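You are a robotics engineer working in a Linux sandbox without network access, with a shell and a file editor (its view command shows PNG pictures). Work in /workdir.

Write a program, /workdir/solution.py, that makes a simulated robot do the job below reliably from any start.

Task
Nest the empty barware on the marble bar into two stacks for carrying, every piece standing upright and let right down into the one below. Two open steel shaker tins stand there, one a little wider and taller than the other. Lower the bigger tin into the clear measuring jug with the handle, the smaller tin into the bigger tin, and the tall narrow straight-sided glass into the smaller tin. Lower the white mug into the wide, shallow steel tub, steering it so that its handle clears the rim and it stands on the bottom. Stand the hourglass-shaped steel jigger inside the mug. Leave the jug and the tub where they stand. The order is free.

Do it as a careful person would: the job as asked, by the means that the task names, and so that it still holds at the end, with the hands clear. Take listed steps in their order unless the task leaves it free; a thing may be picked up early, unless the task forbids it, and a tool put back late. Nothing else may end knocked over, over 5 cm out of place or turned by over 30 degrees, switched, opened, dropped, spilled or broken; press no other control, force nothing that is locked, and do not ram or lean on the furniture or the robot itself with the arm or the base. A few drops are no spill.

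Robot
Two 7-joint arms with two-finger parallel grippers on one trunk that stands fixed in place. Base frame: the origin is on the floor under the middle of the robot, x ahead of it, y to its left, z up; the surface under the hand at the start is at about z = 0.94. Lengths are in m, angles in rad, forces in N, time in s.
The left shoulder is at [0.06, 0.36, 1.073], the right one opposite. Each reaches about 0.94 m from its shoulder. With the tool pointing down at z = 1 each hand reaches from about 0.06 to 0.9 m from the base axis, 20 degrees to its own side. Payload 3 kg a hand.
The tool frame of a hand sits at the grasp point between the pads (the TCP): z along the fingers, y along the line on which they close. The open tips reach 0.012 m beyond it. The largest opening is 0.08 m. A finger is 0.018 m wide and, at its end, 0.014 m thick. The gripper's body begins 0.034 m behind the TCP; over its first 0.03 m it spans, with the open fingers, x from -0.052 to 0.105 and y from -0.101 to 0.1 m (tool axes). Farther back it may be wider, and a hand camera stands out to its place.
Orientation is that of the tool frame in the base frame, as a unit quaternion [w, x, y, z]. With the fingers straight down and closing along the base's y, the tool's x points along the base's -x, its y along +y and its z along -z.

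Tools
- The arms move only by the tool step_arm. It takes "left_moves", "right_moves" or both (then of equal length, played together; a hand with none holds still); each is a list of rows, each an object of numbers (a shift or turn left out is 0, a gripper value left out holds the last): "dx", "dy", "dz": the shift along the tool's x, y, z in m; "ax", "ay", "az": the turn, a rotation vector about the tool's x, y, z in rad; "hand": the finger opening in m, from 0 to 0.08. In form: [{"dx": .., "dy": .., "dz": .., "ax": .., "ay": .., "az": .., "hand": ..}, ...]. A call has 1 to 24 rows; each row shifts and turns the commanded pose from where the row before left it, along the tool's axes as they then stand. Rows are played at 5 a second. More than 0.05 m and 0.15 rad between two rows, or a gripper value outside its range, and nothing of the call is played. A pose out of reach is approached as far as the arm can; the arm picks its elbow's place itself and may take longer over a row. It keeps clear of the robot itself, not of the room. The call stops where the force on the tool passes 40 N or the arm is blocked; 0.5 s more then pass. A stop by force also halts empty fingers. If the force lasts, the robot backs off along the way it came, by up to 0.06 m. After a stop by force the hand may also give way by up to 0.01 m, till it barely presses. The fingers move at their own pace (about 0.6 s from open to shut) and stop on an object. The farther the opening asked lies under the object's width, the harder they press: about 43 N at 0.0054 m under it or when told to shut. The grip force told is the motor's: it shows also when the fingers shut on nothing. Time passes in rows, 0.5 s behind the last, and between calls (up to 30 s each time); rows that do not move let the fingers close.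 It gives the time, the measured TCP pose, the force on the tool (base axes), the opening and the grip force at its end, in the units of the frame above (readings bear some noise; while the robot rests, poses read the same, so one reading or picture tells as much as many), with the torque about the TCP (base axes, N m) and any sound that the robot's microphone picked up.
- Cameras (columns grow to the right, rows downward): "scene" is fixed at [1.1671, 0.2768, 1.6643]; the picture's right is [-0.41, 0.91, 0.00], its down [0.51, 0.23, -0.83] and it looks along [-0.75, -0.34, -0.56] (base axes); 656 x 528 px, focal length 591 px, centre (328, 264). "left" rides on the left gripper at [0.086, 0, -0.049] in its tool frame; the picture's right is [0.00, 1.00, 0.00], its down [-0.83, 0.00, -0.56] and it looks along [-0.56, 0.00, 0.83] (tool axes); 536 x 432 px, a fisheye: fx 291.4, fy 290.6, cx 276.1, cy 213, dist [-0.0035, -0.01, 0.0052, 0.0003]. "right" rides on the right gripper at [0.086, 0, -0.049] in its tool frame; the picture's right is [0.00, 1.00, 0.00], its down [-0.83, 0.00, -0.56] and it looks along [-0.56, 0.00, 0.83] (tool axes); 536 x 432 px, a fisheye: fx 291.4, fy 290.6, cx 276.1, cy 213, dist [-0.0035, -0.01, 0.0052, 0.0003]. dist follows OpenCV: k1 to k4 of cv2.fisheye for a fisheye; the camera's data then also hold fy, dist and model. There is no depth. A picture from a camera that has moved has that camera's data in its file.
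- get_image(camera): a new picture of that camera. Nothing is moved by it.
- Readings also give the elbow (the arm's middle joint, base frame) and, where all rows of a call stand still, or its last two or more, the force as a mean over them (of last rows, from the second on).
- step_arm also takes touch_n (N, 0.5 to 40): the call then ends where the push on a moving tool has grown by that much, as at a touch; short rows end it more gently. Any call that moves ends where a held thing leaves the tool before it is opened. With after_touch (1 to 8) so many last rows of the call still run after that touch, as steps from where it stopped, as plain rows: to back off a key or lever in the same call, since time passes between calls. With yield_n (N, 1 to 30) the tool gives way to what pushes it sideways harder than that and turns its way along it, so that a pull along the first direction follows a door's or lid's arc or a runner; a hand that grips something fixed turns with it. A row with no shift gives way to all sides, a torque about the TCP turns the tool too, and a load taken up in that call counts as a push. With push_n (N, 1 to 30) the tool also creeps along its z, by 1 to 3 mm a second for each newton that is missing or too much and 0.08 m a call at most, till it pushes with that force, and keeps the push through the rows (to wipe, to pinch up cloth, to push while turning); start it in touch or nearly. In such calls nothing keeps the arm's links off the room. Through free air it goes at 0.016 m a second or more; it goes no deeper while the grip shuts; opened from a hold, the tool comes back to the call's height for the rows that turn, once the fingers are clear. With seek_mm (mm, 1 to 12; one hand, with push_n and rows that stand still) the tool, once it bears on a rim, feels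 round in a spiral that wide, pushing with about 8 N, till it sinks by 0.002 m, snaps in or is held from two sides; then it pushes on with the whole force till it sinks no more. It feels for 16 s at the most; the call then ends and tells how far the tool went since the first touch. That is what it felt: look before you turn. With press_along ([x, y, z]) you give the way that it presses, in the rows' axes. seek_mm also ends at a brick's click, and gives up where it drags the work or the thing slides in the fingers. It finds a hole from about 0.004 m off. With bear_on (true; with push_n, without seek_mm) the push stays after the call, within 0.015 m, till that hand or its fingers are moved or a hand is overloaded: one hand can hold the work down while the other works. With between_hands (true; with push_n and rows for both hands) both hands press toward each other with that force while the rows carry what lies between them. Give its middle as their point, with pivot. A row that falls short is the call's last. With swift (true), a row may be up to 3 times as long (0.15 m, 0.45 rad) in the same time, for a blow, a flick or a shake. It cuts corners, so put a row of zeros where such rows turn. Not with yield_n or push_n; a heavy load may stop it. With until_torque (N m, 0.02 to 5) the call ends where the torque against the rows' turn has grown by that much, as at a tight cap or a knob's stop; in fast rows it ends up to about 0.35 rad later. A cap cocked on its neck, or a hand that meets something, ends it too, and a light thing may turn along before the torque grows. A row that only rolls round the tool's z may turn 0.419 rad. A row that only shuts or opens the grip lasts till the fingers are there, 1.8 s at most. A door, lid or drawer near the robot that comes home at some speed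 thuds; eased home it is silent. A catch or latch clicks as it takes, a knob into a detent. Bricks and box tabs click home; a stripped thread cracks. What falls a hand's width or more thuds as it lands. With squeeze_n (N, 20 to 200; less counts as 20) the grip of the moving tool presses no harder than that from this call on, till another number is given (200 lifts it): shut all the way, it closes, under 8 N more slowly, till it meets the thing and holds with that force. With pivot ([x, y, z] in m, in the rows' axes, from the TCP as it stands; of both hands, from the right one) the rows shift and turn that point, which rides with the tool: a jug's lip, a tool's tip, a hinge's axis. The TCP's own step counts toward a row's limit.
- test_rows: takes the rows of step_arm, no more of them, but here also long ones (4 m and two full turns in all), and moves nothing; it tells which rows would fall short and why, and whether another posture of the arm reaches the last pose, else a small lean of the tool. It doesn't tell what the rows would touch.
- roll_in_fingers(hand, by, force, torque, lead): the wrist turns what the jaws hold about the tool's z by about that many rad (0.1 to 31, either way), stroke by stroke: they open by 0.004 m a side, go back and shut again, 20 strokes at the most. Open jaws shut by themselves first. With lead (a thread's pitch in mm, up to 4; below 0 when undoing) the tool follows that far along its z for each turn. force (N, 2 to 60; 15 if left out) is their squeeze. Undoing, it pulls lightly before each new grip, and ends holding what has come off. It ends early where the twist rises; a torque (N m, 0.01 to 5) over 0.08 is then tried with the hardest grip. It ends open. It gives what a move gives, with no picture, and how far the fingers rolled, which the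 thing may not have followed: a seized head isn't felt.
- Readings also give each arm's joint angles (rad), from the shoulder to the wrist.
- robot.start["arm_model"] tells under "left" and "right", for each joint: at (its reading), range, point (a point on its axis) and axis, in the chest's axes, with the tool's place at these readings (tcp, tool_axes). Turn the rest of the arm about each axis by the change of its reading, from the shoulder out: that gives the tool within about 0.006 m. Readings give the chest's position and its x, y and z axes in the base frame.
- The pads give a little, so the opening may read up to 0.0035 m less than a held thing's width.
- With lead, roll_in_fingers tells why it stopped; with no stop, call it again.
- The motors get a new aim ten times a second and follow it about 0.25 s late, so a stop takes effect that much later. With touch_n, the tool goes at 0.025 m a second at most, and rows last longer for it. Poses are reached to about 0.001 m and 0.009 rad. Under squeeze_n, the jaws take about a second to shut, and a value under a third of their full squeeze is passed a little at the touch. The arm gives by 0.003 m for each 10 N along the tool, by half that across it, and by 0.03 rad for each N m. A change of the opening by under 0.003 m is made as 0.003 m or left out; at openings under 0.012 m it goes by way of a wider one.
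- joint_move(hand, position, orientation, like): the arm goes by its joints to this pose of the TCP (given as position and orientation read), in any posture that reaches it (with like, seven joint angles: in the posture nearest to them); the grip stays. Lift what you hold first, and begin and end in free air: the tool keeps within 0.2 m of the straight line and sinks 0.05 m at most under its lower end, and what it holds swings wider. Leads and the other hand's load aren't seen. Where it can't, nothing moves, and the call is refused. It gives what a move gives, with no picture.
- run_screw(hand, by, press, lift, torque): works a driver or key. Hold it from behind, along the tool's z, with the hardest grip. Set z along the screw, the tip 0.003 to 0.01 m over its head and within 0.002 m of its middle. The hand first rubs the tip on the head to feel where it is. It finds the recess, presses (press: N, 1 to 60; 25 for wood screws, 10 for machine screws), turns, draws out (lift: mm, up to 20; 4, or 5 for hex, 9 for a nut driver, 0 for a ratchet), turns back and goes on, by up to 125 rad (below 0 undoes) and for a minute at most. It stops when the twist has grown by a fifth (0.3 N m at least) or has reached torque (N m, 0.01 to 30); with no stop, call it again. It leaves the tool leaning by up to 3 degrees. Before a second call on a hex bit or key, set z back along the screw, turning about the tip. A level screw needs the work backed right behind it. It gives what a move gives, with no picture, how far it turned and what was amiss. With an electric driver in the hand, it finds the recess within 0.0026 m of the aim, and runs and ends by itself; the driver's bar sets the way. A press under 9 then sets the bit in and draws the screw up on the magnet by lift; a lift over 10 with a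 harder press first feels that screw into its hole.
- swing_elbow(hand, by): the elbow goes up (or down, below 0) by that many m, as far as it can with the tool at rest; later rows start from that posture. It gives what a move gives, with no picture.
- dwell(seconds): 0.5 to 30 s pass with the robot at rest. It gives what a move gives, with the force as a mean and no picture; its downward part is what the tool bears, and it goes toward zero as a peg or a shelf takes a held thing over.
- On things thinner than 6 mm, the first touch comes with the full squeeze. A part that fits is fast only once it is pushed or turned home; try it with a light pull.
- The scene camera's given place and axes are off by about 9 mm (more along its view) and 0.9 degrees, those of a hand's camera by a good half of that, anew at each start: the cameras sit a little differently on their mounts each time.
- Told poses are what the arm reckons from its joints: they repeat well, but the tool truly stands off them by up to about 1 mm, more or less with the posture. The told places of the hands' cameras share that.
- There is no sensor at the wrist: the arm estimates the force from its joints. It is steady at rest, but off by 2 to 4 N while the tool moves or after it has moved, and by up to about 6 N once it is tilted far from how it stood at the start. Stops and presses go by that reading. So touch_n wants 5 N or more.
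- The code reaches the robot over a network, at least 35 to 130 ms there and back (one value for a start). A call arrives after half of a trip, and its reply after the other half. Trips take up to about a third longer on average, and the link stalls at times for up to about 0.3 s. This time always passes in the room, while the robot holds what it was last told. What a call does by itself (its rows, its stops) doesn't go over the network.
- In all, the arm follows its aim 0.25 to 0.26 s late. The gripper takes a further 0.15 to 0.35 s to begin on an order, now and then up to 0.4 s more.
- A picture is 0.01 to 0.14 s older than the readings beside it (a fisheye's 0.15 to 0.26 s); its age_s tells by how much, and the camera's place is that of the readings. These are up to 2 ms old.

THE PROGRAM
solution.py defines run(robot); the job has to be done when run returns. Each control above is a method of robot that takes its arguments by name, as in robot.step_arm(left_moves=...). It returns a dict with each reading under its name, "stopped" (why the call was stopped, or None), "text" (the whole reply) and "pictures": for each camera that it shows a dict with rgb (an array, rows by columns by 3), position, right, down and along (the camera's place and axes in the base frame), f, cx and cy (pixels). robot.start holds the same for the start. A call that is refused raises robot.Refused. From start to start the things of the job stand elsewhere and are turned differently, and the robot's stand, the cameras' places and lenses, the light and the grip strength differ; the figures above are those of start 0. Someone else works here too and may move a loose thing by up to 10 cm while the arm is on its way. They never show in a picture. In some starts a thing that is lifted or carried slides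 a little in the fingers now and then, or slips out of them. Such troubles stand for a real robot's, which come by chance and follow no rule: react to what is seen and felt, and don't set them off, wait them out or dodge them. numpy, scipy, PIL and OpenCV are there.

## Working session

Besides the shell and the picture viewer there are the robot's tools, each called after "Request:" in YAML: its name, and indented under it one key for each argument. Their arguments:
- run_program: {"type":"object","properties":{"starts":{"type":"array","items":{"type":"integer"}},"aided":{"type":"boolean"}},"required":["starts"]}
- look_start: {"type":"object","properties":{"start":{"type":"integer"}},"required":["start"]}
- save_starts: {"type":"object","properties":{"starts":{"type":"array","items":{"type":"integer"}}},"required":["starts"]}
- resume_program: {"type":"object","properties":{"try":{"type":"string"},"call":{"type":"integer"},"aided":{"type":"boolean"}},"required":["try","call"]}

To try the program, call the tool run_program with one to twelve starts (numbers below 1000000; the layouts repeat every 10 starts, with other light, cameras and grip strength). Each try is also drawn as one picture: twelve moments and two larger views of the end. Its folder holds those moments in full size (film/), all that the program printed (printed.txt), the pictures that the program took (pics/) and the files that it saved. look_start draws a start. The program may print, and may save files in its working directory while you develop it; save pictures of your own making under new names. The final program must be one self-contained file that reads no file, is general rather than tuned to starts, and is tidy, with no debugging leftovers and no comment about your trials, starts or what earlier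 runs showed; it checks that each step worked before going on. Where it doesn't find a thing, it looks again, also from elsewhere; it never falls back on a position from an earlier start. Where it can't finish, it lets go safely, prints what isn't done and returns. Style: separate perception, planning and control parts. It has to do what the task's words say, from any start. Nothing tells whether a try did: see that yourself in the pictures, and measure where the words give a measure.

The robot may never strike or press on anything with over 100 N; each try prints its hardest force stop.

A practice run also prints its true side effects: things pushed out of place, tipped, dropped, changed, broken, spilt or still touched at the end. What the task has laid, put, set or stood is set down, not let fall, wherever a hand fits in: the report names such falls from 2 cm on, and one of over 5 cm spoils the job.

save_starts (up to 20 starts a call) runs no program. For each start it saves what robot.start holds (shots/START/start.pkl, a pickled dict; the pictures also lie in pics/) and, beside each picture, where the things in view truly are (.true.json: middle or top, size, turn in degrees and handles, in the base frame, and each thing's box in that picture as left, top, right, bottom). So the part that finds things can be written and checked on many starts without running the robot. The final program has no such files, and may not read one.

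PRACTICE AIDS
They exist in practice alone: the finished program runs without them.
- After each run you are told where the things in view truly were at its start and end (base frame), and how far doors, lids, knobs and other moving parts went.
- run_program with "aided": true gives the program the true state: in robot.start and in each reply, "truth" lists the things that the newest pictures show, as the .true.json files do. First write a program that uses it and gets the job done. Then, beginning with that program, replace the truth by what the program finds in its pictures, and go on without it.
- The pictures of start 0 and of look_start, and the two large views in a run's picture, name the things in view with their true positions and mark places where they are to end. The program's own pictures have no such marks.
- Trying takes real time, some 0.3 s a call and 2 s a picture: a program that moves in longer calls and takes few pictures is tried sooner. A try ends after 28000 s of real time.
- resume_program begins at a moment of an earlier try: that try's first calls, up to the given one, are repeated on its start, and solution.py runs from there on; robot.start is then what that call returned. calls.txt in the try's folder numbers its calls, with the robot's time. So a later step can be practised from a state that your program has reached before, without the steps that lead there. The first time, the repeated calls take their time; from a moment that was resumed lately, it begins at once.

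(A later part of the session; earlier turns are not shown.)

View /workdir/v/h.png

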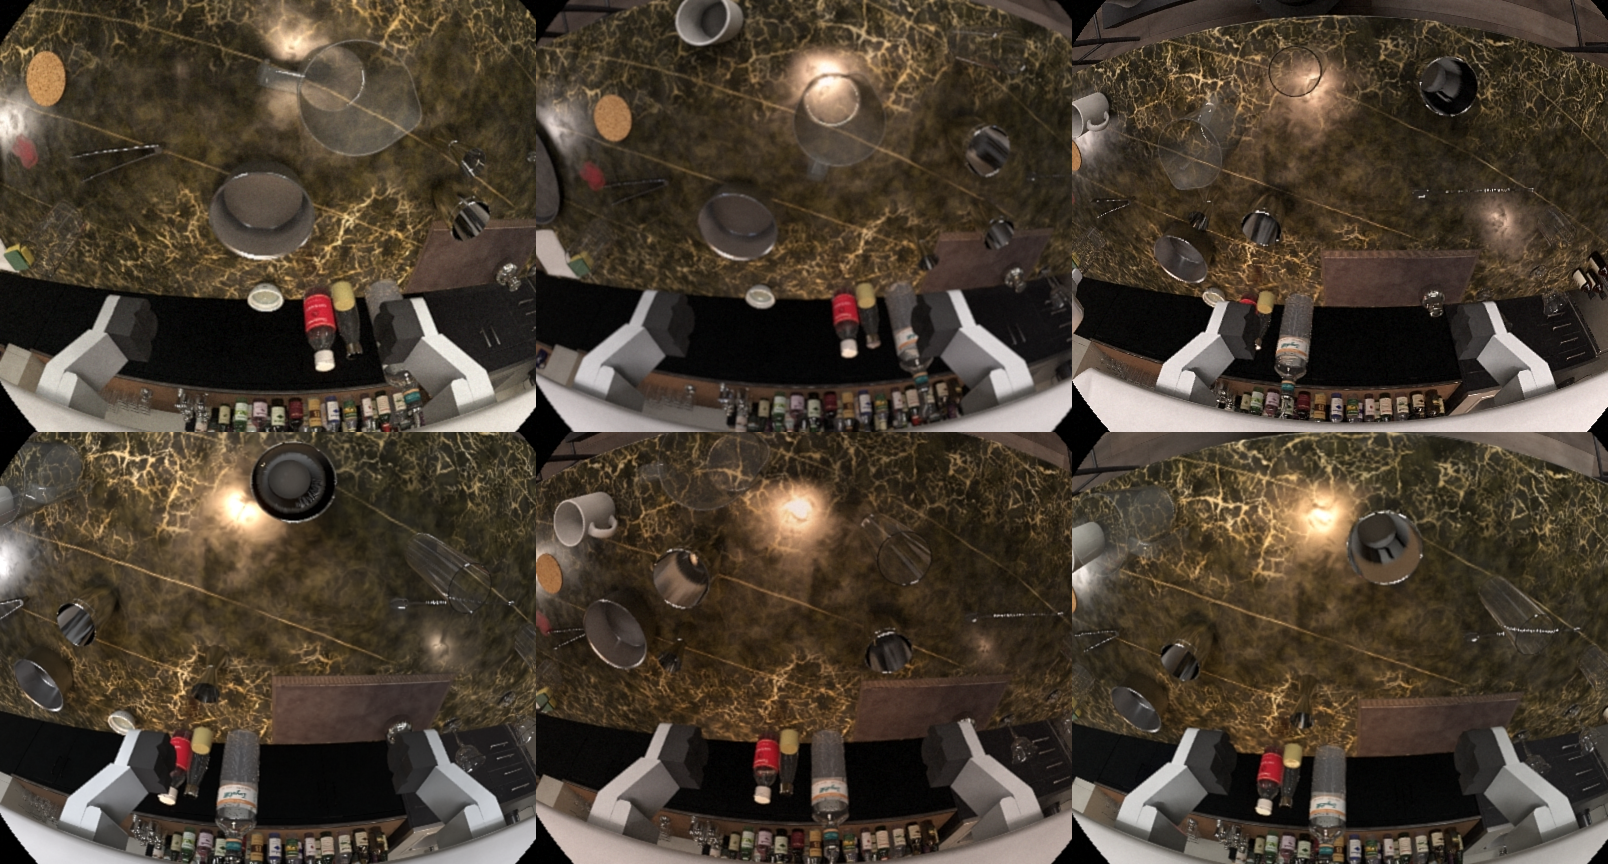

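Request:
look_start:
  start: 9

```text
time_s: 0.0
left_position: [0.5562, 0.1325, 1.3187]
left_orientation: [0.0, 0.0, 1.0, 0.0]
left_ft_force: [0.0, 0.0, 0.0]
left_ft_torque: [0.0, 0.0, 0.0]
left_width: 0.0799
left_grip_force: 0.1
left_joint angles: [0.342, 0.024, 0.091, 1.398, -0.002, 1.719, 0.431]
left_elbow: [0.142, 0.323, 1.3869]
right_position: [0.5884, -0.3407, 1.3359]
right_orientation: [0.0, 0.001, 1.0, 0.0]
right_ft_force: [0.0, 0.0, 0.0]
right_ft_torque: [0.0, 0.0, 0.0]
right_width: 0.0799
right_grip_force: 0.0
right_joint angles: [0.117, -0.01, -0.079, 1.395, -0.002, 1.759, 0.038]
right_elbow: [0.1389, -0.3571, 1.39]
chest position: [-0.0002, -0.0001, 1.073]
chest axes: [[1.0, -0.0002, 0.0], [0.0002, 1.0, 0.0], [0.0, 0.0, 1.0]]
pictures: runs/002_start9/pics/000_scene.png, runs/002_start9/pics/000_right.png, runs/002_start9/pics/000_left.png
```

View /workdir/runs/002_start9/pics/000_scene.png

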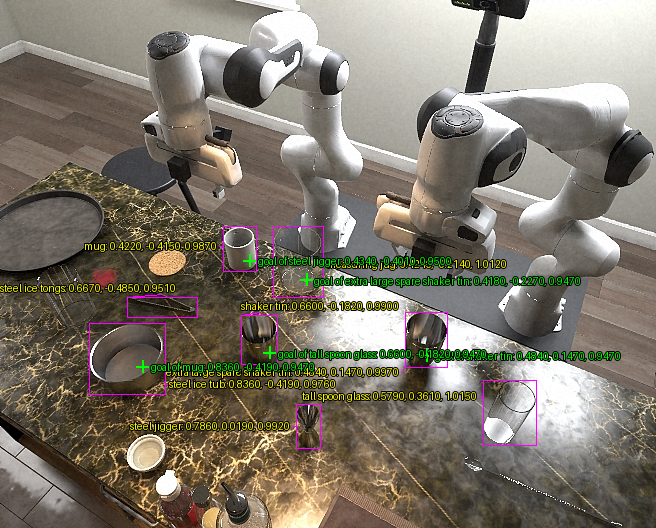

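```bash
cd /workdir; cat > dev/base.py <<'E'
import numpy as np, pickle, os, sys, time
from scipy.spatial.transform import Rotation as Rot

def quatR(q): return Rot.from_quat([q[1],q[2],q[3],q[0]]).as_matrix()
def down(yaw=0.,tilt=0.):
    return Rot.from_euler('z',yaw).as_matrix()@Rot.from_euler('y',tilt).as_matrix()@np.diag([-1.,1,-1])
NAMES={'extra large spare shaker tin':'big','measuring jug':'jug','shaker tin':'small','tall spoon glass':'glass','mug':'mug','steel ice tub':'tub','steel jigger':'jigger'}
class R:
    def __init__(s,robot):
        s.r=robot; s.st=dict(robot.start); s.log=[]; s.T={}; s.note(robot.start)
    def note(s,o):
        s.st.update({k:v for k,v in o.items() if k!='pictures'})
        tr=o.get('truth')
        if tr:
            if isinstance(tr,dict): tr=tr.get('things',[])
            for t in tr:
                if t['name'] in NAMES: s.T[NAMES[t['name']]]=t
        return o
    def axis(s,n):
        t=s.T[n]; c=np.array(t['centre'][:2]); y=np.radians(t['yaw'])
        return c-{'jug':0.015,'mug':0.0185}.get(n,0)*np.array([np.cos(y),np.sin(y)])
    def pose(s,h): return np.array(s.st[h+'_position']),quatR(s.st[h+'_orientation'])
    def rows(s,h,p,Rm,step=0.045,hand=None):
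        p0,R0=s.pose(h); p=np.array(p,float)
        rv=Rot.from_matrix(R0.T@Rm).as_rotvec()
        n=max(1,int(np.ceil(max(np.linalg.norm(p-p0)/step,np.linalg.norm(rv)/0.14))))
        out=[]
        for i in range(n):
            Ri=R0@Rot.from_rotvec(rv*i/n).as_matrix(); d=Ri.T@(p-p0)/n
            r=dict(zip(('dx','dy','dz','ax','ay','az'),map(float,[*d,*(rv/n)])))
            if hand is not None: r['hand']=hand
            out.append(r)
        return out
    def go(s,h,p,Rm=None,step=0.045,hand=None,**kw):
        if Rm is None: Rm=s.pose(h)[1]
        rows=s.rows(h,p,Rm,step,hand)
        for i in range(0,len(rows),24):
            o=s.note(s.r.step_arm(**{h+'_moves':rows[i:i+24]},**kw))
            if o['stopped']: print('STOP',o['stopped']); break
        pp,RR=s.pose(h)
        print('go',h,np.round(p,4),'err',np.round(pp-p,4),'rot',round(Rot.from_matrix(RR.T@Rm).magnitude(),4),'F',o[h+'_ft_force'],'T',o[h+'_ft_torque'],'w',o[h+'_width'],o[h+'_grip_force'],'t',o['time_s'])
        return o
    def grip(s,h,w,n=5,**kw):
        o=s.note(s.r.step_arm(**{h+'_moves':[{'hand':w}]+[{}]*n},**kw))
        print('grip',h,w,'F',o[h+'_ft_force'],'T',o[h+'_ft_torque'],'w',o[h+'_width'],o[h+'_grip_force'],'t',o['time_s'],o['stopped'])
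        return o
    def pic(s,c,tag=''):
        o=s.note(s.r.get_image(camera=c)); p=dict(o['pictures'][c]); p['cam']=c; p['tag']=tag
        if c!='scene': p['tcp'],p['R']=s.pose(c); p['w']=s.st[c+'_width']
        p['truth']=dict(s.T); s.log.append(p); return o
    def save(s): pickle.dump(s.log,open('log.pkl','wb'))
E
cat > dev/e1.py <<'E'
def run(robot):
    print(os.getcwd(), os.path.exists('/workdir/dev'))
    r=R(robot); print(robot.start['truth'])
    o=r.pic('left'); print(o['text']); print(list(o))
    o=r.go('left',[0.45,0.4,1.3],down()); print(o['text']); print(list(o), list(o['pictures']))
    o=robot.test_rows(left_moves=[{'dx':-0.45,'dz':0.25}]); print(o)
    o=robot.test_rows(left_moves=[{'dx':-0.05,'dz':0.05}]); print(o)
    r.go('right',[0.45,-0.4,1.3],down())
    for h,ns in (('left',['glass','big','jigger']),('right',['mug','jug','small','tub'])):
        for n in ns:
            a=r.axis(n); top=r.T[n]['foot_top_z'][1]
            for dx,z in ((0.03,0.2),(0.03,0.1),(-0.03,0.1)):
                r.go(h,[a[0]+dx,a[1],max(top+z,1.13)],down()); r.pic(h,n)
        r.go(h,[0.45,0.4 if h=='left' else -0.4,1.3],down())
    r.save()
E
cat dev/base.py dev/e1.py > solution.py
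```

```text
(no output)
```

Request:
run_program:
  starts: [2]
  aided: true

```text
start 2: the program ran to its end; ended at 45 s after 49 calls; force stops 0; side effects: none; picture: runs/003_start2/film.png
truly, at the start (base frame, m): extra large spare shaker tin middle [0.505, -0.014, 0.997], turned -160.0 degrees; measuring jug middle [0.351, 0.039, 1.012], turned -89.0 degrees; shaker tin middle [0.642, 0.289, 0.99], turned -106.0 degrees; tall spoon glass middle [0.47, 0.275, 1.015], turned -142.0 degrees; mug middle [0.399, -0.205, 0.987], turned 58.0 degrees; steel ice tub middle [0.623, -0.216, 0.976], turned -174.0 degrees; steel jigger middle [0.656, -0.078, 0.992], turned -97.0 degrees; steel pourer middle [0.977, 0.203, 1.257], turned -88.0 degrees
truly, at the end (base frame, m): extra large spare shaker tin middle [0.505, -0.014, 0.997], turned -160.0 degrees; measuring jug middle [0.351, 0.039, 1.012], turned -89.0 degrees; shaker tin middle [0.642, 0.289, 0.99], turned -106.0 degrees; tall spoon glass middle [0.47, 0.275, 1.015], turned -142.0 degrees; mug middle [0.399, -0.205, 0.987], turned 58.0 degrees; steel ice tub middle [0.623, -0.216, 0.976], turned -174.0 degrees; steel jigger middle [0.656, -0.078, 0.992], turned -97.0 degrees; coaster middle [0.49, -0.43, 0.943], turned -78.0 degrees; steel ice tongs middle [0.66, -0.423, 0.951], turned -82.0 degrees; bar spoon middle [0.614, 0.618, 0.945], turned -86.0 degrees
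truly, parts that move: white flip lid turns from 0 (shut) to 165 (open) degrees: -0 at the start, -0 to -0 on the way, -0 at the end
 0.08 0.0 t 11.1
go left [ 0.535 -0.014  1.153] err [ 0.0003  0.0005 -0.0006] rot 0.0 F [-1.0, 0.3, 1.4] T [0.11, -0.17, 0.13] w 0.08 0.1 t 12.3
go left [ 0.475 -0.014  1.153] err [-0.0002  0.0002  0.0005] rot 0.002 F [-0.5, 1.0, 1.1] T [0.01, 0.04, 0.14] w 0.08 0.1 t 13.3
go left [ 0.686 -0.078  1.244] err [-0.0516  0.015  -0.0231] rot 0.002 F [0.8, -0.3, 1.6] T [0.02, 0.14, 0.2] w 0.08 0.0 t 15.6
go left [ 0.686 -0.078  1.144] err [-0.0357  0.0115  0.0499] rot 0.0 F [1.0, -1.9, 1.2] T [0.25, 0.16, 0.08] w 0.08 0.0 t 16.6
go left [ 0.626 -0.078  1.144] err [-0.0001  0.0004  0.001 ] rot 0.0028 F [-1.6, 0.5, 1.1] T [-0.03, -0.04, -0.03] w 0.08 0.3 t 17.9
go left [0.45 0.4  1.3 ] err [ 0.0018 -0.0004 -0.0029] rot 0.0082 F [0.0, 0.5, 1.4] T [0.0, 0.07, 0.0] w 0.08 0.2 t 21.7
go right [ 0.4192 -0.2207  1.235 ] err [-0.0012 -0.0009  0.0002] rot 0.0035 F [1.1, 0.2, 1.6] T [0.26, -0.11, 0.0] w 0.08 0.0 t 24.0
go right [ 0.4192 -0.2207  1.135 ] err [-0.0007 -0.     -0.0003] rot 0.0094 F [-0.8, -0.3, 2.1] T [0.19, -0.34, 0.01] w 0.08 0.0 t 25.2
go right [ 0.3592 -0.2207  1.135 ] err [-0.0001 -0.001   0.0003] rot 0.0045 F [-0.1, -1.2, -1.1] T [0.38, -0.22, -0.06] w 0.08 0.0 t 26.4
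go right [0.3807 0.054  1.285 ] err [-0.001   0.0011  0.0001] rot 0.0072 F [-0.5, -1.2, -0.3] T [0.06, -0.16, 0.01] w 0.08 0.1 t 28.4
go right [0.3807 0.054  1.185 ] err [-0.0001  0.0001  0.0001] rot 0.0045 F [0.1, -0.9, 1.9] T [0.2, 0.02, -0.07] w 0.08 0.0 t 29.7
go right [0.3207 0.054  1.185 ] err [ 0.0005 -0.0002 -0.0002] rot 0.0115 F [0.6, -0.2, -0.4] T [0.26, -0.01, -0.13] w 0.08 0.1 t 30.9
go right [0.672 0.289 1.241] err [-0.1516 -0.1003 -0.0255] rot 0.002 F [-0.1, -1.0, 1.9] T [0.24, -0.16, -0.13] w 0.08 0.1 t 33.4
go right [0.672 0.289 1.141] err [-0.1518 -0.1002  0.0745] rot 0.002 F [0.1, -0.9, 1.6] T [0.22, -0.14, -0.12] w 0.08 0.0 t 34.3
go right [0.612 0.289 1.141] err [-0.0907 -0.0996  0.0726] rot 0.002 F [0.0, -1.9, 0.0] T [0.24, -0.2, 0.0] w 0.08 0.1 t 35.4
go right [ 0.653 -0.216  1.212] err [-0.001   0.0012 -0.0007] rot 0.0028 F [1.3, 0.4, 0.4] T [0.05, 0.15, -0.06] w 0.08 0.1 t 39.3
go right [ 0.653 -0.216  1.13 ] err [-0.0001 -0.0008 -0.0004] rot 0.0028 F [-1.0, -0.5, 1.6] T [0.24, -0.12, -0.18] w 0.08 0.0 t 41.1
go right [ 0.593 -0.216  1.13 ] err [0.0008 0.0008 0.0006] rot 0.0063 F [-0.1, -0.8, 1.7] T [0.14, -0.13, -0.04] w 0.08 0.1 t 42.8
go right [ 0.45 -0.4   1.3 ] err [ 0.0008 -0.0001  0.0004] rot 0.0045 F [-0.4, -2.2, 1.9] T [0.24, -0.17, 0.06] w 0.08 0.1 t 45.0
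```

```bash
cd /workdir; ls runs/003_start2 runs/003_start2/pics; head -c 9000 runs/003_start2/printed.txt | cut -c1-900; head -5 runs/003_start2/calls.txt | cut -c1-300
```

```text
runs/003_start2:
calls.txt
film
film.png
log.pkl
pics
printed.txt
solution.py

runs/003_start2/pics:
000_left.json
000_left.png
000_right.json
000_right.png
000_scene.json
000_scene.png
001_left.json
001_left.png
008_left.json
008_left.png
010_left.json
010_left.png
012_left.json
012_left.png
015_left.json
015_left.png
017_left.json
017_left.png
019_left.json
019_left.png
021_left.json
021_left.png
024_left.json
024_left.png
026_left.json
026_left.png
030_right.json
030_right.png
032_right.json
032_right.png
034_right.json
034_right.png
037_right.json
037_right.png
039_right.json
039_right.png
041_right.json
041_right.png
043_right.json
043_right.png
046_right.json
046_right.png
048_right.json
048_right.png
051_right.json
051_right.png
053_right.json
053_right.png
055_right.json
055_right.png
/workdir/runs/003_start2 True
[{'name': 'extra large spare shaker tin', 'centre': [0.505, -0.014, 0.997], 'size': [0.088, 0.088, 0.113], 'yaw': -160.0, 'tilt': 0, 'foot_top_z': [0.94, 1.053]}, {'name': 'measuring jug', 'centre': [0.351, 0.039, 1.012], 'size': [0.173, 0.12, 0.145], 'yaw': -89.0, 'tilt': 0, 'foot_top_z': [0.94, 1.085], 'handles': [[0.352, -0.041, 1.02]]}, {'name': 'shaker tin', 'centre': [0.642, 0.289, 0.99], 'size': [0.079, 0.079, 0.101], 'yaw': -106.0, 'tilt': 0, 'foot_top_z': [0.94, 1.041]}, {'name': 'tall spoon glass', 'centre': [0.47, 0.275, 1.015], 'size': [0.068, 0.068, 0.15], 'yaw': -142.0, 'tilt': 0, 'foot_top_z': [0.94, 1.09]}, {'name': 'mug', 'centre': [0.399, -0.205, 0.987], 'size': [0.116, 0.078, 0.095], 'yaw': 58.0, 'tilt': 0, 'foot_top_z': [0.94, 1.035], 'handles': [[0.428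, -0.159, 0.995]]}, {'name': 'steel ice tub', 'centre': [0.623, -0.216, 0.976], 'size': [0.158, 0.154, 0.072], 'yaw':
taken
['stopped', 'text', 'taken', 'truth', 'pictures']
go left [0.45 0.4  1.3 ] err [-0.0002 -0.0003 -0.001 ] rot 0.0049 F [-0.4, 0.2, 1.4] T [0.01, -0.07, -0.02] w 0.08 0.1 t 1.4
time_s: 1.4
left_position: [0.4498, 0.3997, 1.299]
left_orientation: [0.001, 0.001, 1.0, -0.002]
left_ft_force: [-0.4, 0.2, 1.4]
left_ft_torque: [0.01, -0.07, -0.02]
left_width: 0.08
left_grip_force: 0.1
left_joint angles: [0.01, -0.482, -0.082, 1.965, -0.035, 1.655, -0.066]
left_elbow: [-0.013, 0.3679, 1.3908]
right_position: [0.5483, -0.1678, 1.3339]
right_orientation: [0.001, 0.001, 1.0, 0.001]
right_ft_force: [0.9, -0.1, -0.3]
right_ft_torque: [0.14, -0.03, -0.15]
right_width: 0.08
right_grip_force: 0.1
right_joint angles: [0.269, -0.03, 0.103, 1.421, 0.003, 1.749, 0.375]
right_elbow: [0.128, -0.332, 1.3911]
left joints allow a turn about the tool's z of: [5.061, -2.269]
chest position: [0.0003, -0.0003, 1.0731]
chest axes: [[1.0, 0.0001, -0.0002], [-0.0001, 1.0, 0.0003], [0.0002, -0.0003, 1.0]]
['stopped', 'text', 'time_s', 'left_position', 'left_orientation', 'left_ft_force', 'left_ft_torque', 'left_width', 'left_grip_force', 'left_joint angles', 'left_elbow', 'right_position', 'right_orientation', 'right_ft_force', 'right_ft_torque', 'right_width', 'right_grip_force', 'right_joint angles', 'right_elbow', "left joints allow a turn about the tool's z of", 'chest position', 'chest axes', 'truth', 'pictures'] []
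{'stopped': None, 'text': 'left hand would fall short: row 1 (row 1: the arm is stretched; short by 0.078 m and 0.0 rad; no clear posture reaches the last pose from here)', 'left hand would fall short': 'row 1 (row 1: the arm is stretched; short by 0.078 m and 0.0 rad; no clear posture reaches the last pose from here)', 'truth': [{'name': 'extra large spare shaker tin', 'centre': [0.505, -0.014, 0.997], 'size': [0.088, 0.088, 0.113], 'yaw': -160.0, 'tilt': 0, 'foot_top_z': [0.94, 1.053]}, {'name': 'measuring jug', 'centre': [0.351, 0.039, 1.012], 'size': [0.173, 0.12, 0.145], 'yaw': -89.0, 'tilt': 0, 'foot_top_z': [0.94, 1.085], 'handles': [[0.352, -0.041, 1.02]]}, {'name': 'shaker tin', 'centre': [0.642, 0.289, 0.99], 'size': [0.079, 0.079, 0.101], 'yaw': -106.0, 'tilt': 0, 'foot_top_z': [0.94, 1.041]}, {'name': 'tall spoon glass', 'centre': [0.47, 0.275, 1.015], 'size': [0.068, 0.068, 
{'stopped': None, 'text': 'every row is in reach', 'every row is in reach': '', 'truth': [{'name': 'extra large spare shaker tin', 'centre': [0.505, -0.014, 0.997], 'size': [0.088, 0.088, 0.113], 'yaw': -160.0, 'tilt': 0, 'foot_top_z': [0.94, 1.053]}, {'name': 'measuring jug', 'centre': [0.351, 0.039, 1.012], 'size': [0.173, 0.12, 0.145], 'yaw': -89.0, 'tilt': 0, 'foot_top_z': [0.94, 1.085], 'handles': [[0.352, -0.041, 1.02]]}, {'name': 'shaker tin', 'centre': [0.642, 0.289, 0.99], 'size': [0.079, 0.079, 0.101], 'yaw': -106.0, 'tilt': 0, 'foot_top_z': [0.94, 1.041]}, {'name': 'tall spoon glass', 'centre': [0.47, 0.275, 1.015], 'size': [0.068, 0.068, 0.15], 'yaw': -142.0, 'tilt': 0, 'foot_top_z': [0.94, 1.09]}, {'name': 'mug', 'centre': [0.399, -0.205, 0.987], 'size': [0.116, 0.078, 0.095], 'yaw': 58.0, 'tilt': 0, 'foot_top_z': [0.94, 1.035], 'handles': [[0.428, -0.159, 0.995]]}, {'name':
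go right [ 0.45 -0.4   1.3 ] err [0.001  0.0008 0.0005] rot 0.0028 F [0.5, 0.2, 0.1] T [0.2, 0.06, -0.3] w 0.08 0.0 t 4.1
go left [0.5   0.275 1.29 ] err [0.     0.0014 0.    ] rot 0.0 F [0.2, -1.3, 0.9] T [0.31, -0.09, 0.12] w 0.08 0.1 t 6.0
go left [0.5   0.275 1.19 ] err [ 0.0001 -0.0019  0.0004] rot 0.0 F [0.5, -0.9, 0.6] T [0.17, 0.19, 0.13] w 0.08 0.1 t 8.0
go left [0.44  0.275 1.19 ] err [-0.0005 -0.0001 -0.0006] rot 0.0045 F [1.9, -0.5, 0.2] T [0.15, 0.29, -0.04] w 0.08 0.1 t 9.0
go left [ 0.535 -0.014  1.253] err [ 0.0003  0.0002 -0.0007] rot 0.0028 F [-0.2, 0.0, 1.0] T [0.18, 0.1, 0.06] w 0.08 0.0 t 11.1
go left [ 0.535 -0.014  1.153] err [ 0.0003  0.0005 -0.0006] rot 0.0 F [-1.0, 0.3, 1.4] T [0.11, -0.17, 0.13] w 0.08 0.1 t 12.3
go left [ 0.475 -0.014  1.153] err [-0.0002  0.0002  0.0005] rot 0.002 F [-0.5, 1.0, 1.1] T [0.01, 0.04, 0.14] w 0.08 0.1 t 13.3
go left [ 0.686 -0.078  1.244] err [-0.0516  0.015  -0.0231] rot 0.002 F [0.8, -0.3, 1.6] T [0.02, 0.14, 0.2] w 0.08 0.0 t 15.6
go left [ 0.686 -0.078  1.144] err [-0.0357  0.0115  0.0499] rot 0.0 F [1.0, -1.9, 1.2] T [0.25, 0.16, 0.08] w 0.08 0.0 t 16.6
go left [ 0.626 -0.078  1.144] err [-0.0001  0.0004  0.001 ] rot 0.0028 F [-1.6, 0.5, 1.1] T [-0.03, -0.04, -0.03] w 0.08 0.3 t 17.9
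go left [0.45 0.4  1.3 ] err [ 0.0018 -0.0004 -0.0029] rot 0.0082 F [0.0, 0.5, 1.4] T [0.0, 0.07, 0.0] w 0.08 0.2 t 21.7
go right [ 0.4192 -0.2207  1.235 ] err [-0.0012 -0.0009  0.0002] rot 0.0035 F [1.1, 0.2, 1.6] T [0.26, -0.11, 0.0] w 0.08 0.0 t 24.0
go right [ 0.4192 -0.2207  1.135 ] err [-0.0007 -0.     -0.0003] rot 0.0094 F [-0.8, -0.3, 2.1] T [0.19, -0.34, 0.01] w 0.08 0.0 t 25.2
go right [ 0.3592 -0.2207  1.135 ] err [-0.0001 -0.001   0.0003] rot 0.0045 F [-0.1, -1.2, -1.1] T [0.38, -0.22, -0.06] w 0.08 0.0 t 26.4
go right [0.3807 0.054  1.285 ] err [-0.001   0.0011  0.0001] rot 0.0072 F [-0.5, -1.2, -0.3] T [0.06, -0.16, 0.01] w 0.08 0.1 t 28.4
go right [0.3807 0.054  1.185 ] err [-0.0001  0.0001  0.0001] rot 0.0045 F [0.1, -0.9, 1.9] T [0.2, 0.02, -0.07] w 0.08 0.0 t 29.7
go right [0.3207 0.054  1.185 ] err [ 0.0005 -0.0002 -0.0002] rot 0.0115 F [0.6, -0.2, -0.4] T [0.26, -0.01, -0.13] w 0.08 0.1 t 30.9
go right [0.672 0.289 1.241] err [-0.1516 -0.1003 -0.0255] rot 0.002 F [-0.1, -1.0, 1.9] T [0.24, -0.16, -0.13] w 0.08 0.1 t 33.4
go right [0.672 0.289 1.141] err [-0.1518 -0.1002  0.0745] rot 0.002 F [0.1, -0.9, 1.6] T [0.22, -0.14, -0.12] w 0.08 0.0 t 34.3
go right [0.612 0.289 1.141] err [-0.0907 -0.0996  0.0726] rot 0.002 F [0.0, -1.9, 0.0] T [0.24, -0.2, 0.0] w 0.08 0.1 t 35.4
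go right [ 0.653 -0.216  1.212] err [-0.001   0.0012 -0.0007] rot 0.0028 F [1.3, 0.4, 0.4] T [0.05, 0.15, -0.06] w 0.08 0.1 t 39.3
go right [ 0.653 -0.216  1.13 ] err [-0.0001 -0.0008 -0.0004] rot 0.0028 F [-1.0, -0.5, 1.6] T [0.24, -0.12, -0.18] w 0.08 0.0 t 41.1
go right [ 0.593 -0.216  1.13 ] err [0.0008 0.0008 0.0006] rot 0.0063 F [-0.1, -0.8, 1.7] T [0.14, -0.13, -0.04] w 0.08 0.1 t 42.8
go right [ 0.45 -0.4   1.3 ] err [ 0.0008 -0.0001  0.0004] rot 0.0045 F [-0.4, -2.2, 1.9] T [0.24, -0.17, 0.06] w 0.08 0.1 t 45.0
1 0.1 s get_image
2 1.4 s step_arm
3 1.5 s test_rows
4 1.6 s test_rows
5 4.1 s step_arm
```

```bash
cd /workdir; cat > dev/show.py <<'E'
import pickle,sys,numpy as np,cv2
L=pickle.load(open(sys.argv[1]+'/log.pkl','rb'))
idx=[int(a) for a in sys.argv[2:]] or range(len(L))
ims=[]
for i in idx:
    im=cv2.resize(L[i]['rgb'],(536,432)).copy(); cv2.putText(im,f"{i} {L[i]['tag']}",(5,15),0,0.5,(0,255,0),1); ims.append(im)
while len(ims)%3: ims.append(ims[0]*0)
cv2.imwrite('v/s.png',np.vstack([np.hstack(ims[i:i+3]) for i in range(0,len(ims),3)])[...,::-1])
E
python3 dev/show.py runs/003_start2 1 2 5 7 9 11 13 14 20; python3 -c "
import pickle
L=pickle.load(open('runs/003_start2/log.pkl','rb'))
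import numpy as np
np.set_printoptions(precision=4,suppress=True)
for p in L: print(p['cam'],p['R'].T@(p['position']-p['tcp']),p['R'].T@p['right'],p['R'].T@p['along'],p['age_s'])
"
```

```text
left [ 0.0863  0.0005 -0.0493] [0.0001 1.     0.0015] [-0.5611 -0.0012  0.8278] 0.228
left [ 0.0864  0.0007 -0.0495] [0.0003 1.     0.0024] [-0.5614 -0.0018  0.8276] 0.229
left [ 0.0862  0.0004 -0.0497] [0.0002 1.     0.0023] [-0.5611 -0.0018  0.8278] 0.222
left [ 0.0862  0.0005 -0.0497] [0.0002 1.     0.0011] [-0.5596 -0.0007  0.8287] 0.207
left [ 0.0857 -0.0001 -0.0491] [0.0001 1.     0.0021] [-0.562  -0.0017  0.8272] 0.227
left [ 0.086   0.0003 -0.0498] [0.0008 1.     0.0016] [-0.561  -0.0009  0.8278] 0.226
left [ 0.0861  0.0002 -0.0496] [0.0015 1.     0.0023] [-0.5606 -0.001   0.828 ] 0.211
left [ 0.0861  0.0006 -0.0498] [0.0004 1.     0.0027] [-0.5612 -0.002   0.8277] 0.215
left [ 0.0866  0.0004 -0.0497] [-0.0002  1.      0.0019] [-0.5622 -0.0018  0.827 ] 0.223
left [ 0.0862  0.0007 -0.0496] [-0.0006  1.      0.002 ] [-0.5618 -0.0021  0.8273] 0.229
right [ 0.0868 -0.0008 -0.0497] [0.0012 1.     0.0018] [-0.5614 -0.0008  0.8275] 0.189
right [ 0.0865 -0.0008 -0.05  ] [0.0013 1.     0.0019] [-0.5614 -0.0008  0.8276] 0.198
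right [ 0.0866 -0.0005 -0.0497] [0.0017 1.     0.0016] [-0.5614 -0.0004  0.8276] 0.19
right [ 0.086  -0.0005 -0.0494] [0.0006 1.     0.0006] [-0.5605 -0.0002  0.8282] 0.2
right [ 0.0867 -0.0006 -0.0498] [0.0008 1.     0.001 ] [-0.5608 -0.0003  0.8279] 0.209
right [ 0.0867 -0.0006 -0.0495] [0.0006 0.9999 0.0027] [-0.5606 -0.0019  0.8282] 0.191
right [ 0.0868 -0.0004 -0.0498] [0.0004 1.     0.0019] [-0.5618 -0.0014  0.8273] 0.195
right [ 0.0868 -0.0005 -0.0498] [0.0008 1.     0.0019] [-0.5617 -0.0011  0.8273] 0.187
right [ 0.0868 -0.0006 -0.0492] [0.0009 1.     0.0017] [-0.5618 -0.0008  0.8273] 0.185
right [ 0.087  -0.0006 -0.0499] [0.0006 1.     0.0021] [-0.5611 -0.0014  0.8277] 0.205
right [ 0.0867 -0.0007 -0.0499] [0.0006 1.     0.002 ] [-0.561  -0.0012  0.8277] 0.198
right [ 0.0866 -0.0005 -0.0496] [-0.0003  1.      0.0021] [-0.5618 -0.0018  0.8273] 0.181
```

View /workdir/v/s.png

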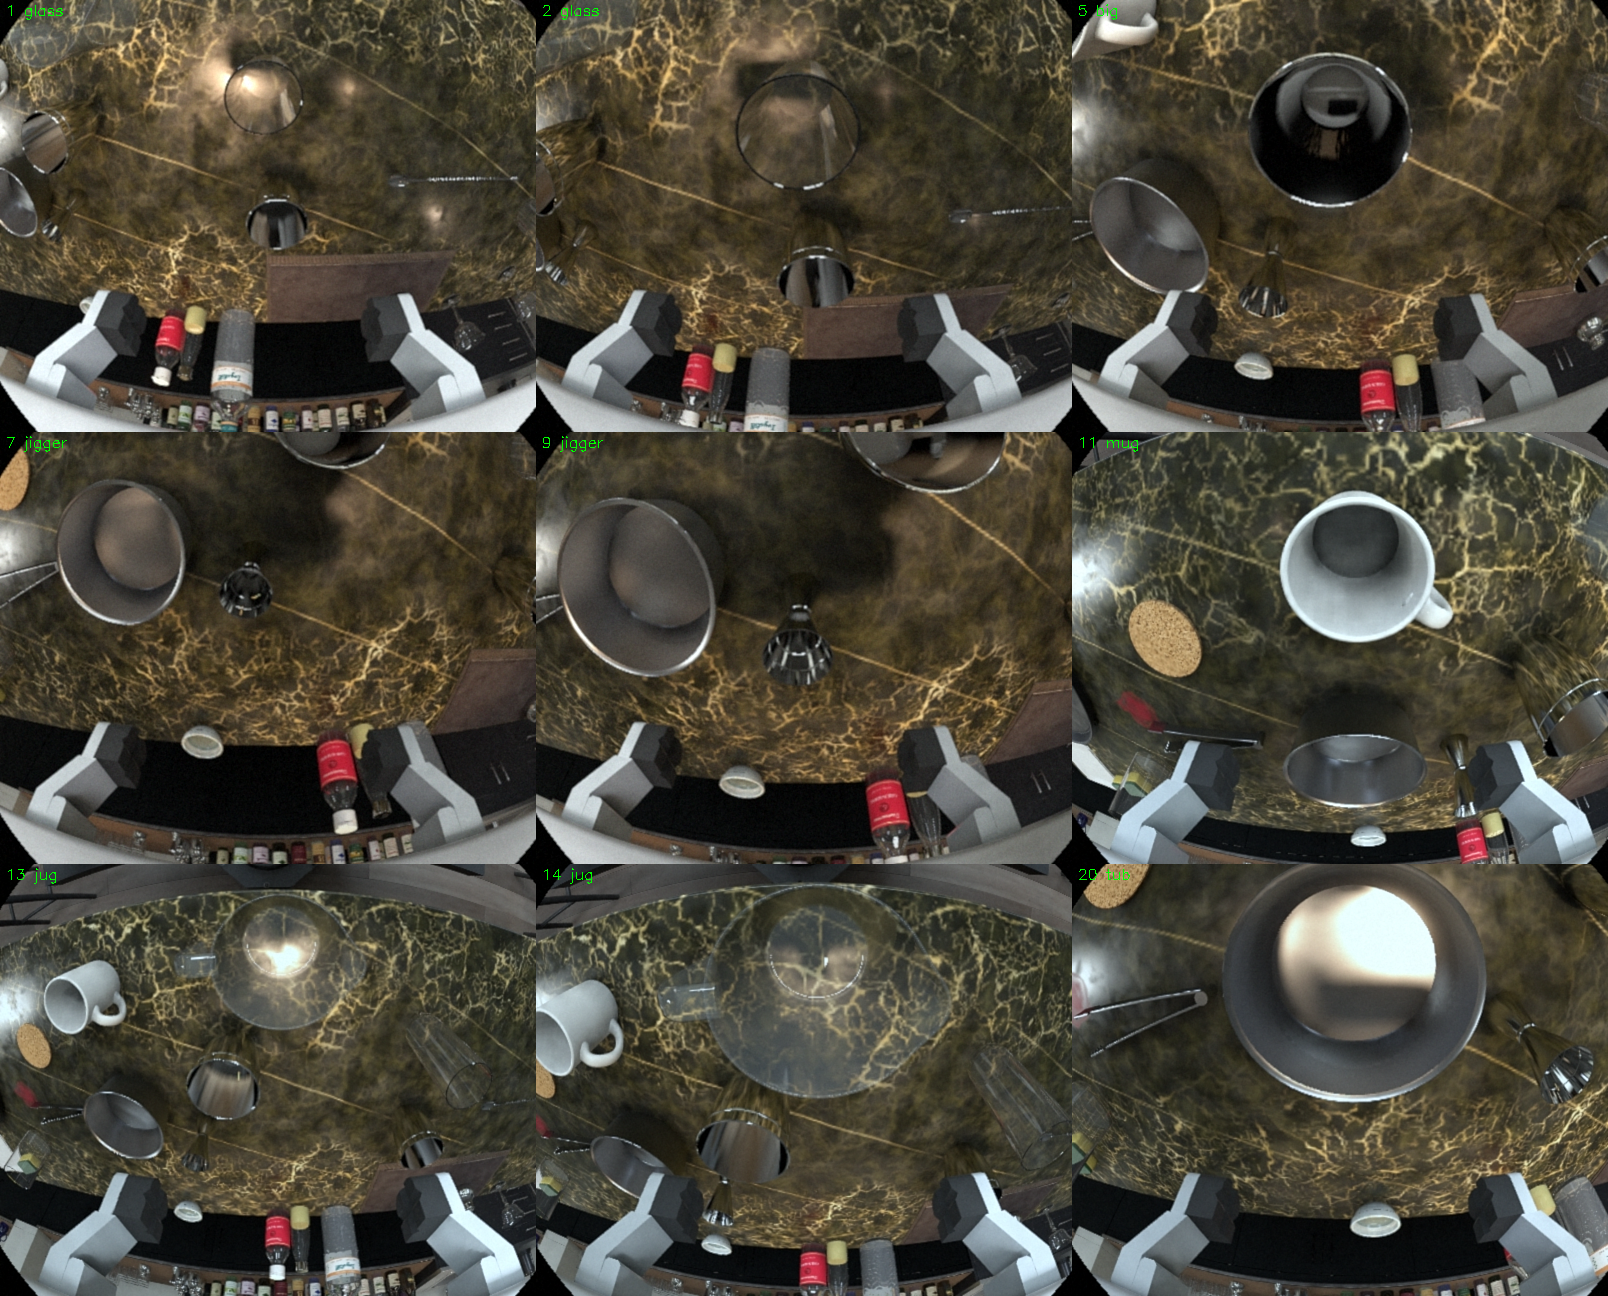

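```bash
cd /workdir; cat > dev/e2.py <<'E'
def run(robot):
    r=R(robot)
    def tr(n):
        r.pic('left',n); r.pic('right',n); t=r.T[n]; print('   TRUTH',n,t['centre'],t['tilt'],t['foot_top_z'],'tcp',r.st['right_position'])
    r.go('left',[0.5,0.2,1.3],down(-np.pi/2))
    r.go('left',[0.5,0.17,1.15],down(-np.pi/2))
    a=r.axis('big'); top=1.053
    r.go('right',[*a,top+0.05],down(np.pi/2),hand=0.04)
    r.go('right',[*a,top+0.0],down(np.pi/2),step=0.02); tr('big')
    r.grip('right',0.08,10); tr('big')
    r.go('right',[*a,top+0.015],down(np.pi/2),step=0.005); tr('big')
    print(r.note(robot.dwell(seconds=3))['text']);tr('big')
    r.go('right',[*a,top+0.0],down(np.pi/2),step=0.005); tr('big')
    r.grip('right',0.03,8)
    r.go('right',[*a,top+0.05],down(np.pi/2)); tr('big')
    a=r.axis('big')+[0.043,0]
    r.go('right',[*a,top+0.05],down(np.pi/2))
    r.go('right',[*a,top-0.006],down(np.pi/2),step=0.02)
    r.grip('right',0.0,8); tr('big')
    r.go('right',[*a,top+0.02],down(np.pi/2),step=0.01); tr('big')
    print(r.note(robot.dwell(seconds=3))['text']);tr('big')
    r.go('right',[*a,top-0.012],down(np.pi/2),step=0.003,touch_n=6); tr('big')
    r.grip('right',0.03,8)
    r.go('right',[*a,top+0.1],down(np.pi/2));tr('big')
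    r.save()
E
cat dev/base.py dev/e2.py > solution.py
```

```text
(no output)
```

Request:
run_program:
  starts: [2]
  aided: true

```text
start 2: the program ran to its end; ended at 46 s after 40 calls; force stops 0; side effects: none; picture: runs/004_start2/film.png
truly, at the start (base frame, m): extra large spare shaker tin middle [0.505, -0.014, 0.997], turned -160.0 degrees; measuring jug middle [0.351, 0.039, 1.012], turned -89.0 degrees; shaker tin middle [0.642, 0.289, 0.99], turned -106.0 degrees; tall spoon glass middle [0.47, 0.275, 1.015], turned -142.0 degrees; mug middle [0.399, -0.205, 0.987], turned 58.0 degrees; steel ice tub middle [0.623, -0.216, 0.976], turned -174.0 degrees; steel jigger middle [0.656, -0.078, 0.992], turned -97.0 degrees; steel pourer middle [0.977, 0.203, 1.257], turned -88.0 degrees
truly, at the end (base frame, m): extra large spare shaker tin middle [0.508, -0.012, 0.997], turned -165.0 degrees; measuring jug middle [0.351, 0.039, 1.012], turned -89.0 degrees; shaker tin middle [0.642, 0.289, 0.99], turned -106.0 degrees; tall spoon glass middle [0.47, 0.275, 1.015], turned -142.0 degrees; mug middle [0.399, -0.205, 0.987], turned 58.0 degrees; steel ice tub middle [0.623, -0.216, 0.976], turned -174.0 degrees; steel jigger middle [0.656, -0.078, 0.992], turned -97.0 degrees; steel screw cap middle [0.968, 0.108, 1.104], turned -90.0 degrees; white flip lid middle [0.983, 0.053, 1.123], turned to -0.0 degrees (shut 0.0, open 165.0)
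truly, parts that move: white flip lid turns from 0 (shut) to 165 (open) degrees: -0 at the start, -0 to -0 on the way, -0 at the end
 1.0, 2.5] T [0.0, -0.24, 0.06] w 0.0301 0.0 t 26.0 None
go right [ 0.505 -0.014  1.103] err [-0.0007 -0.0001 -0.0001] rot 0.0065 F [0.6, -0.1, 0.7] T [0.02, 0.04, -0.22] w 0.0301 0.2 t 27.0
   TRUTH big [0.505, -0.013, 0.997] 0 [0.94, 1.053] tcp [0.5043, -0.0141, 1.1029]
go right [ 0.548 -0.013  1.103] err [ 0.0003 -0.0002  0.0003] rot 0.0053 F [0.7, -1.1, 1.0] T [0.17, -0.08, -0.1] w 0.0301 0.1 t 28.6
go right [ 0.548 -0.013  1.047] err [-0.0004  0.0002 -0.0004] rot 0.0069 F [-0.1, -0.7, 0.5] T [0.06, -0.1, -0.08] w 0.0301 0.0 t 30.6
grip right 0.0 F [-0.4, -0.7, 1.5] T [0.17, 0.32, -0.02] w 0.0016 27.0 t 33.5 None
   TRUTH big [0.506, -0.011, 0.997] 0 [0.94, 1.054] tcp [0.5476, -0.0127, 1.0472]
go right [ 0.548 -0.013  1.073] err [ 0.0004 -0.0006 -0.0005] rot 0.0058 F [0.3, -0.8, -3.0] T [0.16, -0.06, -0.21] w 0.0016 26.8 t 34.9
   TRUTH big [0.508, -0.012, 1.021] 1 [0.964, 1.079] tcp [0.5484, -0.0136, 1.0725]
time_s: 38.6
left_position: [0.4992, 0.1696, 1.1503]
left_orientation: [0.001, 0.707, 0.707, -0.001]
left_ft_force: [-2.2, -1.1, 0.8]
left_mean force: [-2.12, -1.06, 0.87]
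left_ft_torque: [0.24, -0.21, 0.04]
left_width: 0.08
left_grip_force: 0.0
left_joint angles: [0.291, -0.257, 0.105, 2.147, 0.031, 1.25, -1.187]
left_elbow: [0.057, 0.3521, 1.3991]
right_position: [0.5485, -0.0134, 1.0724]
right_orientation: [0.002, -0.707, 0.708, -0.002]
right_ft_force: [0.2, -0.7, -3.0]
right_mean force: [0.2, -0.72, -2.98]
right_ft_torque: [0.14, -0.12, -0.17]
right_width: 0.0016
right_grip_force: 27.0
right_joint angles: [0.407, 0.154, 0.223, 1.874, -0.04, 1.115, -0.925]
right_elbow: [0.1701, -0.2932, 1.3728]
chest position: [0.0001, -0.0, 1.0731]
chest axes: [[1.0, 0.0, 0.0], [0.0, 1.0, 0.0], [0.0, 0.0, 1.0]]
   TRUTH big [0.507, -0.012, 1.021] 1 [0.964, 1.079] tcp [0.5485, -0.0134, 1.0724]
STOP stopped in row 11 (right hand): the force on the tool changed by as much as was asked; the commanded pose now lies on the row's line, as far along as the tool got
go right [ 0.548 -0.013  1.041] err [ 0.0001 -0.0002  0.0075] rot 0.0028 F [1.4, 0.0, -0.9] T [0.06, 0.08, 0.06] w 0.0016 26.8 t 41.4
   TRUTH big [0.507, -0.011, 0.997] 1 [0.94, 1.055] tcp [0.5481, -0.0132, 1.0485]
grip right 0.03 F [1.7, -0.5, 0.9] T [0.11, 0.05, 0.07] w 0.0298 0.2 t 44.3 None
go right [ 0.548 -0.013  1.153] err [0.0001 0.0001 0.0006] rot 0.0032 F [-0.6, -1.0, -0.9] T [0.26, -0.2, -0.08] w 0.0298 0.0 t 45.5
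   TRUTH big [0.508, -0.012, 0.997] 0 [0.94, 1.053] tcp [0.5481, -0.0129, 1.1536]
```

```bash
cd /workdir; grep -E "^(go|grip|   TR|STOP)" runs/004_start2/printed.txt | head -16; python3 dev/show.py runs/004_start2 0 2 6 3 7 14 13 15 17
```

```text
go left [0.5 0.2 1.3] err [ 0.0004  0.0001 -0.0007] rot 0.002 F [0.6, 0.7, 0.0] T [0.22, 0.1, 0.04] w 0.08 0.1 t 3.0
go left [0.5  0.17 1.15] err [-0.0007 -0.0006  0.0003] rot 0.0045 F [-0.3, 0.0, 0.4] T [0.18, -0.03, 0.03] w 0.08 0.1 t 4.5
go right [ 0.505 -0.014  1.103] err [-0.0009 -0.0004 -0.0008] rot 0.0024 F [0.5, -1.7, 1.4] T [0.41, -0.09, -0.02] w 0.04 0.0 t 7.5
go right [ 0.505 -0.014  1.053] err [ 0.0005 -0.0004  0.0004] rot 0.0066 F [-1.3, -1.7, 1.9] T [0.37, -0.12, 0.1] w 0.04 0.0 t 8.6
   TRUTH big [0.505, -0.014, 0.997] 0 [0.94, 1.053] tcp [0.5055, -0.0144, 1.0534]
grip right 0.08 F [-1.6, -1.3, 1.5] T [0.3, -0.09, 0.05] w 0.055 0.0 t 16.4 None
   TRUTH big [0.505, -0.014, 0.997] 0 [0.94, 1.053] tcp [0.5056, -0.0144, 1.0534]
go right [ 0.505 -0.014  1.068] err [ 0.      0.0004 -0.0004] rot 0.0053 F [-0.7, -1.1, -0.3] T [0.2, -0.1, -0.1] w 0.055 0.0 t 17.7
   TRUTH big [0.504, -0.013, 1.011] 1 [0.954, 1.068] tcp [0.505, -0.0136, 1.0676]
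   TRUTH big [0.504, -0.013, 1.011] 1 [0.954, 1.068] tcp [0.505, -0.0136, 1.0674]
go right [ 0.505 -0.014  1.053] err [0.     0.0002 0.0008] rot 0.0084 F [-0.9, 1.0, 2.6] T [-0.03, -0.25, 0.06] w 0.055 0.0 t 22.7
   TRUTH big [0.504, -0.013, 0.997] 0 [0.94, 1.054] tcp [0.505, -0.0138, 1.0538]
grip right 0.03 F [-0.8, 1.0, 2.5] T [0.0, -0.24, 0.06] w 0.0301 0.0 t 26.0 None
go right [ 0.505 -0.014  1.103] err [-0.0007 -0.0001 -0.0001] rot 0.0065 F [0.6, -0.1, 0.7] T [0.02, 0.04, -0.22] w 0.0301 0.2 t 27.0
   TRUTH big [0.505, -0.013, 0.997] 0 [0.94, 1.053] tcp [0.5043, -0.0141, 1.1029]
go right [ 0.548 -0.013  1.103] err [ 0.0003 -0.0002  0.0003] rot 0.0053 F [0.7, -1.1, 1.0] T [0.17, -0.08, -0.1] w 0.0301 0.1 t 28.6
```

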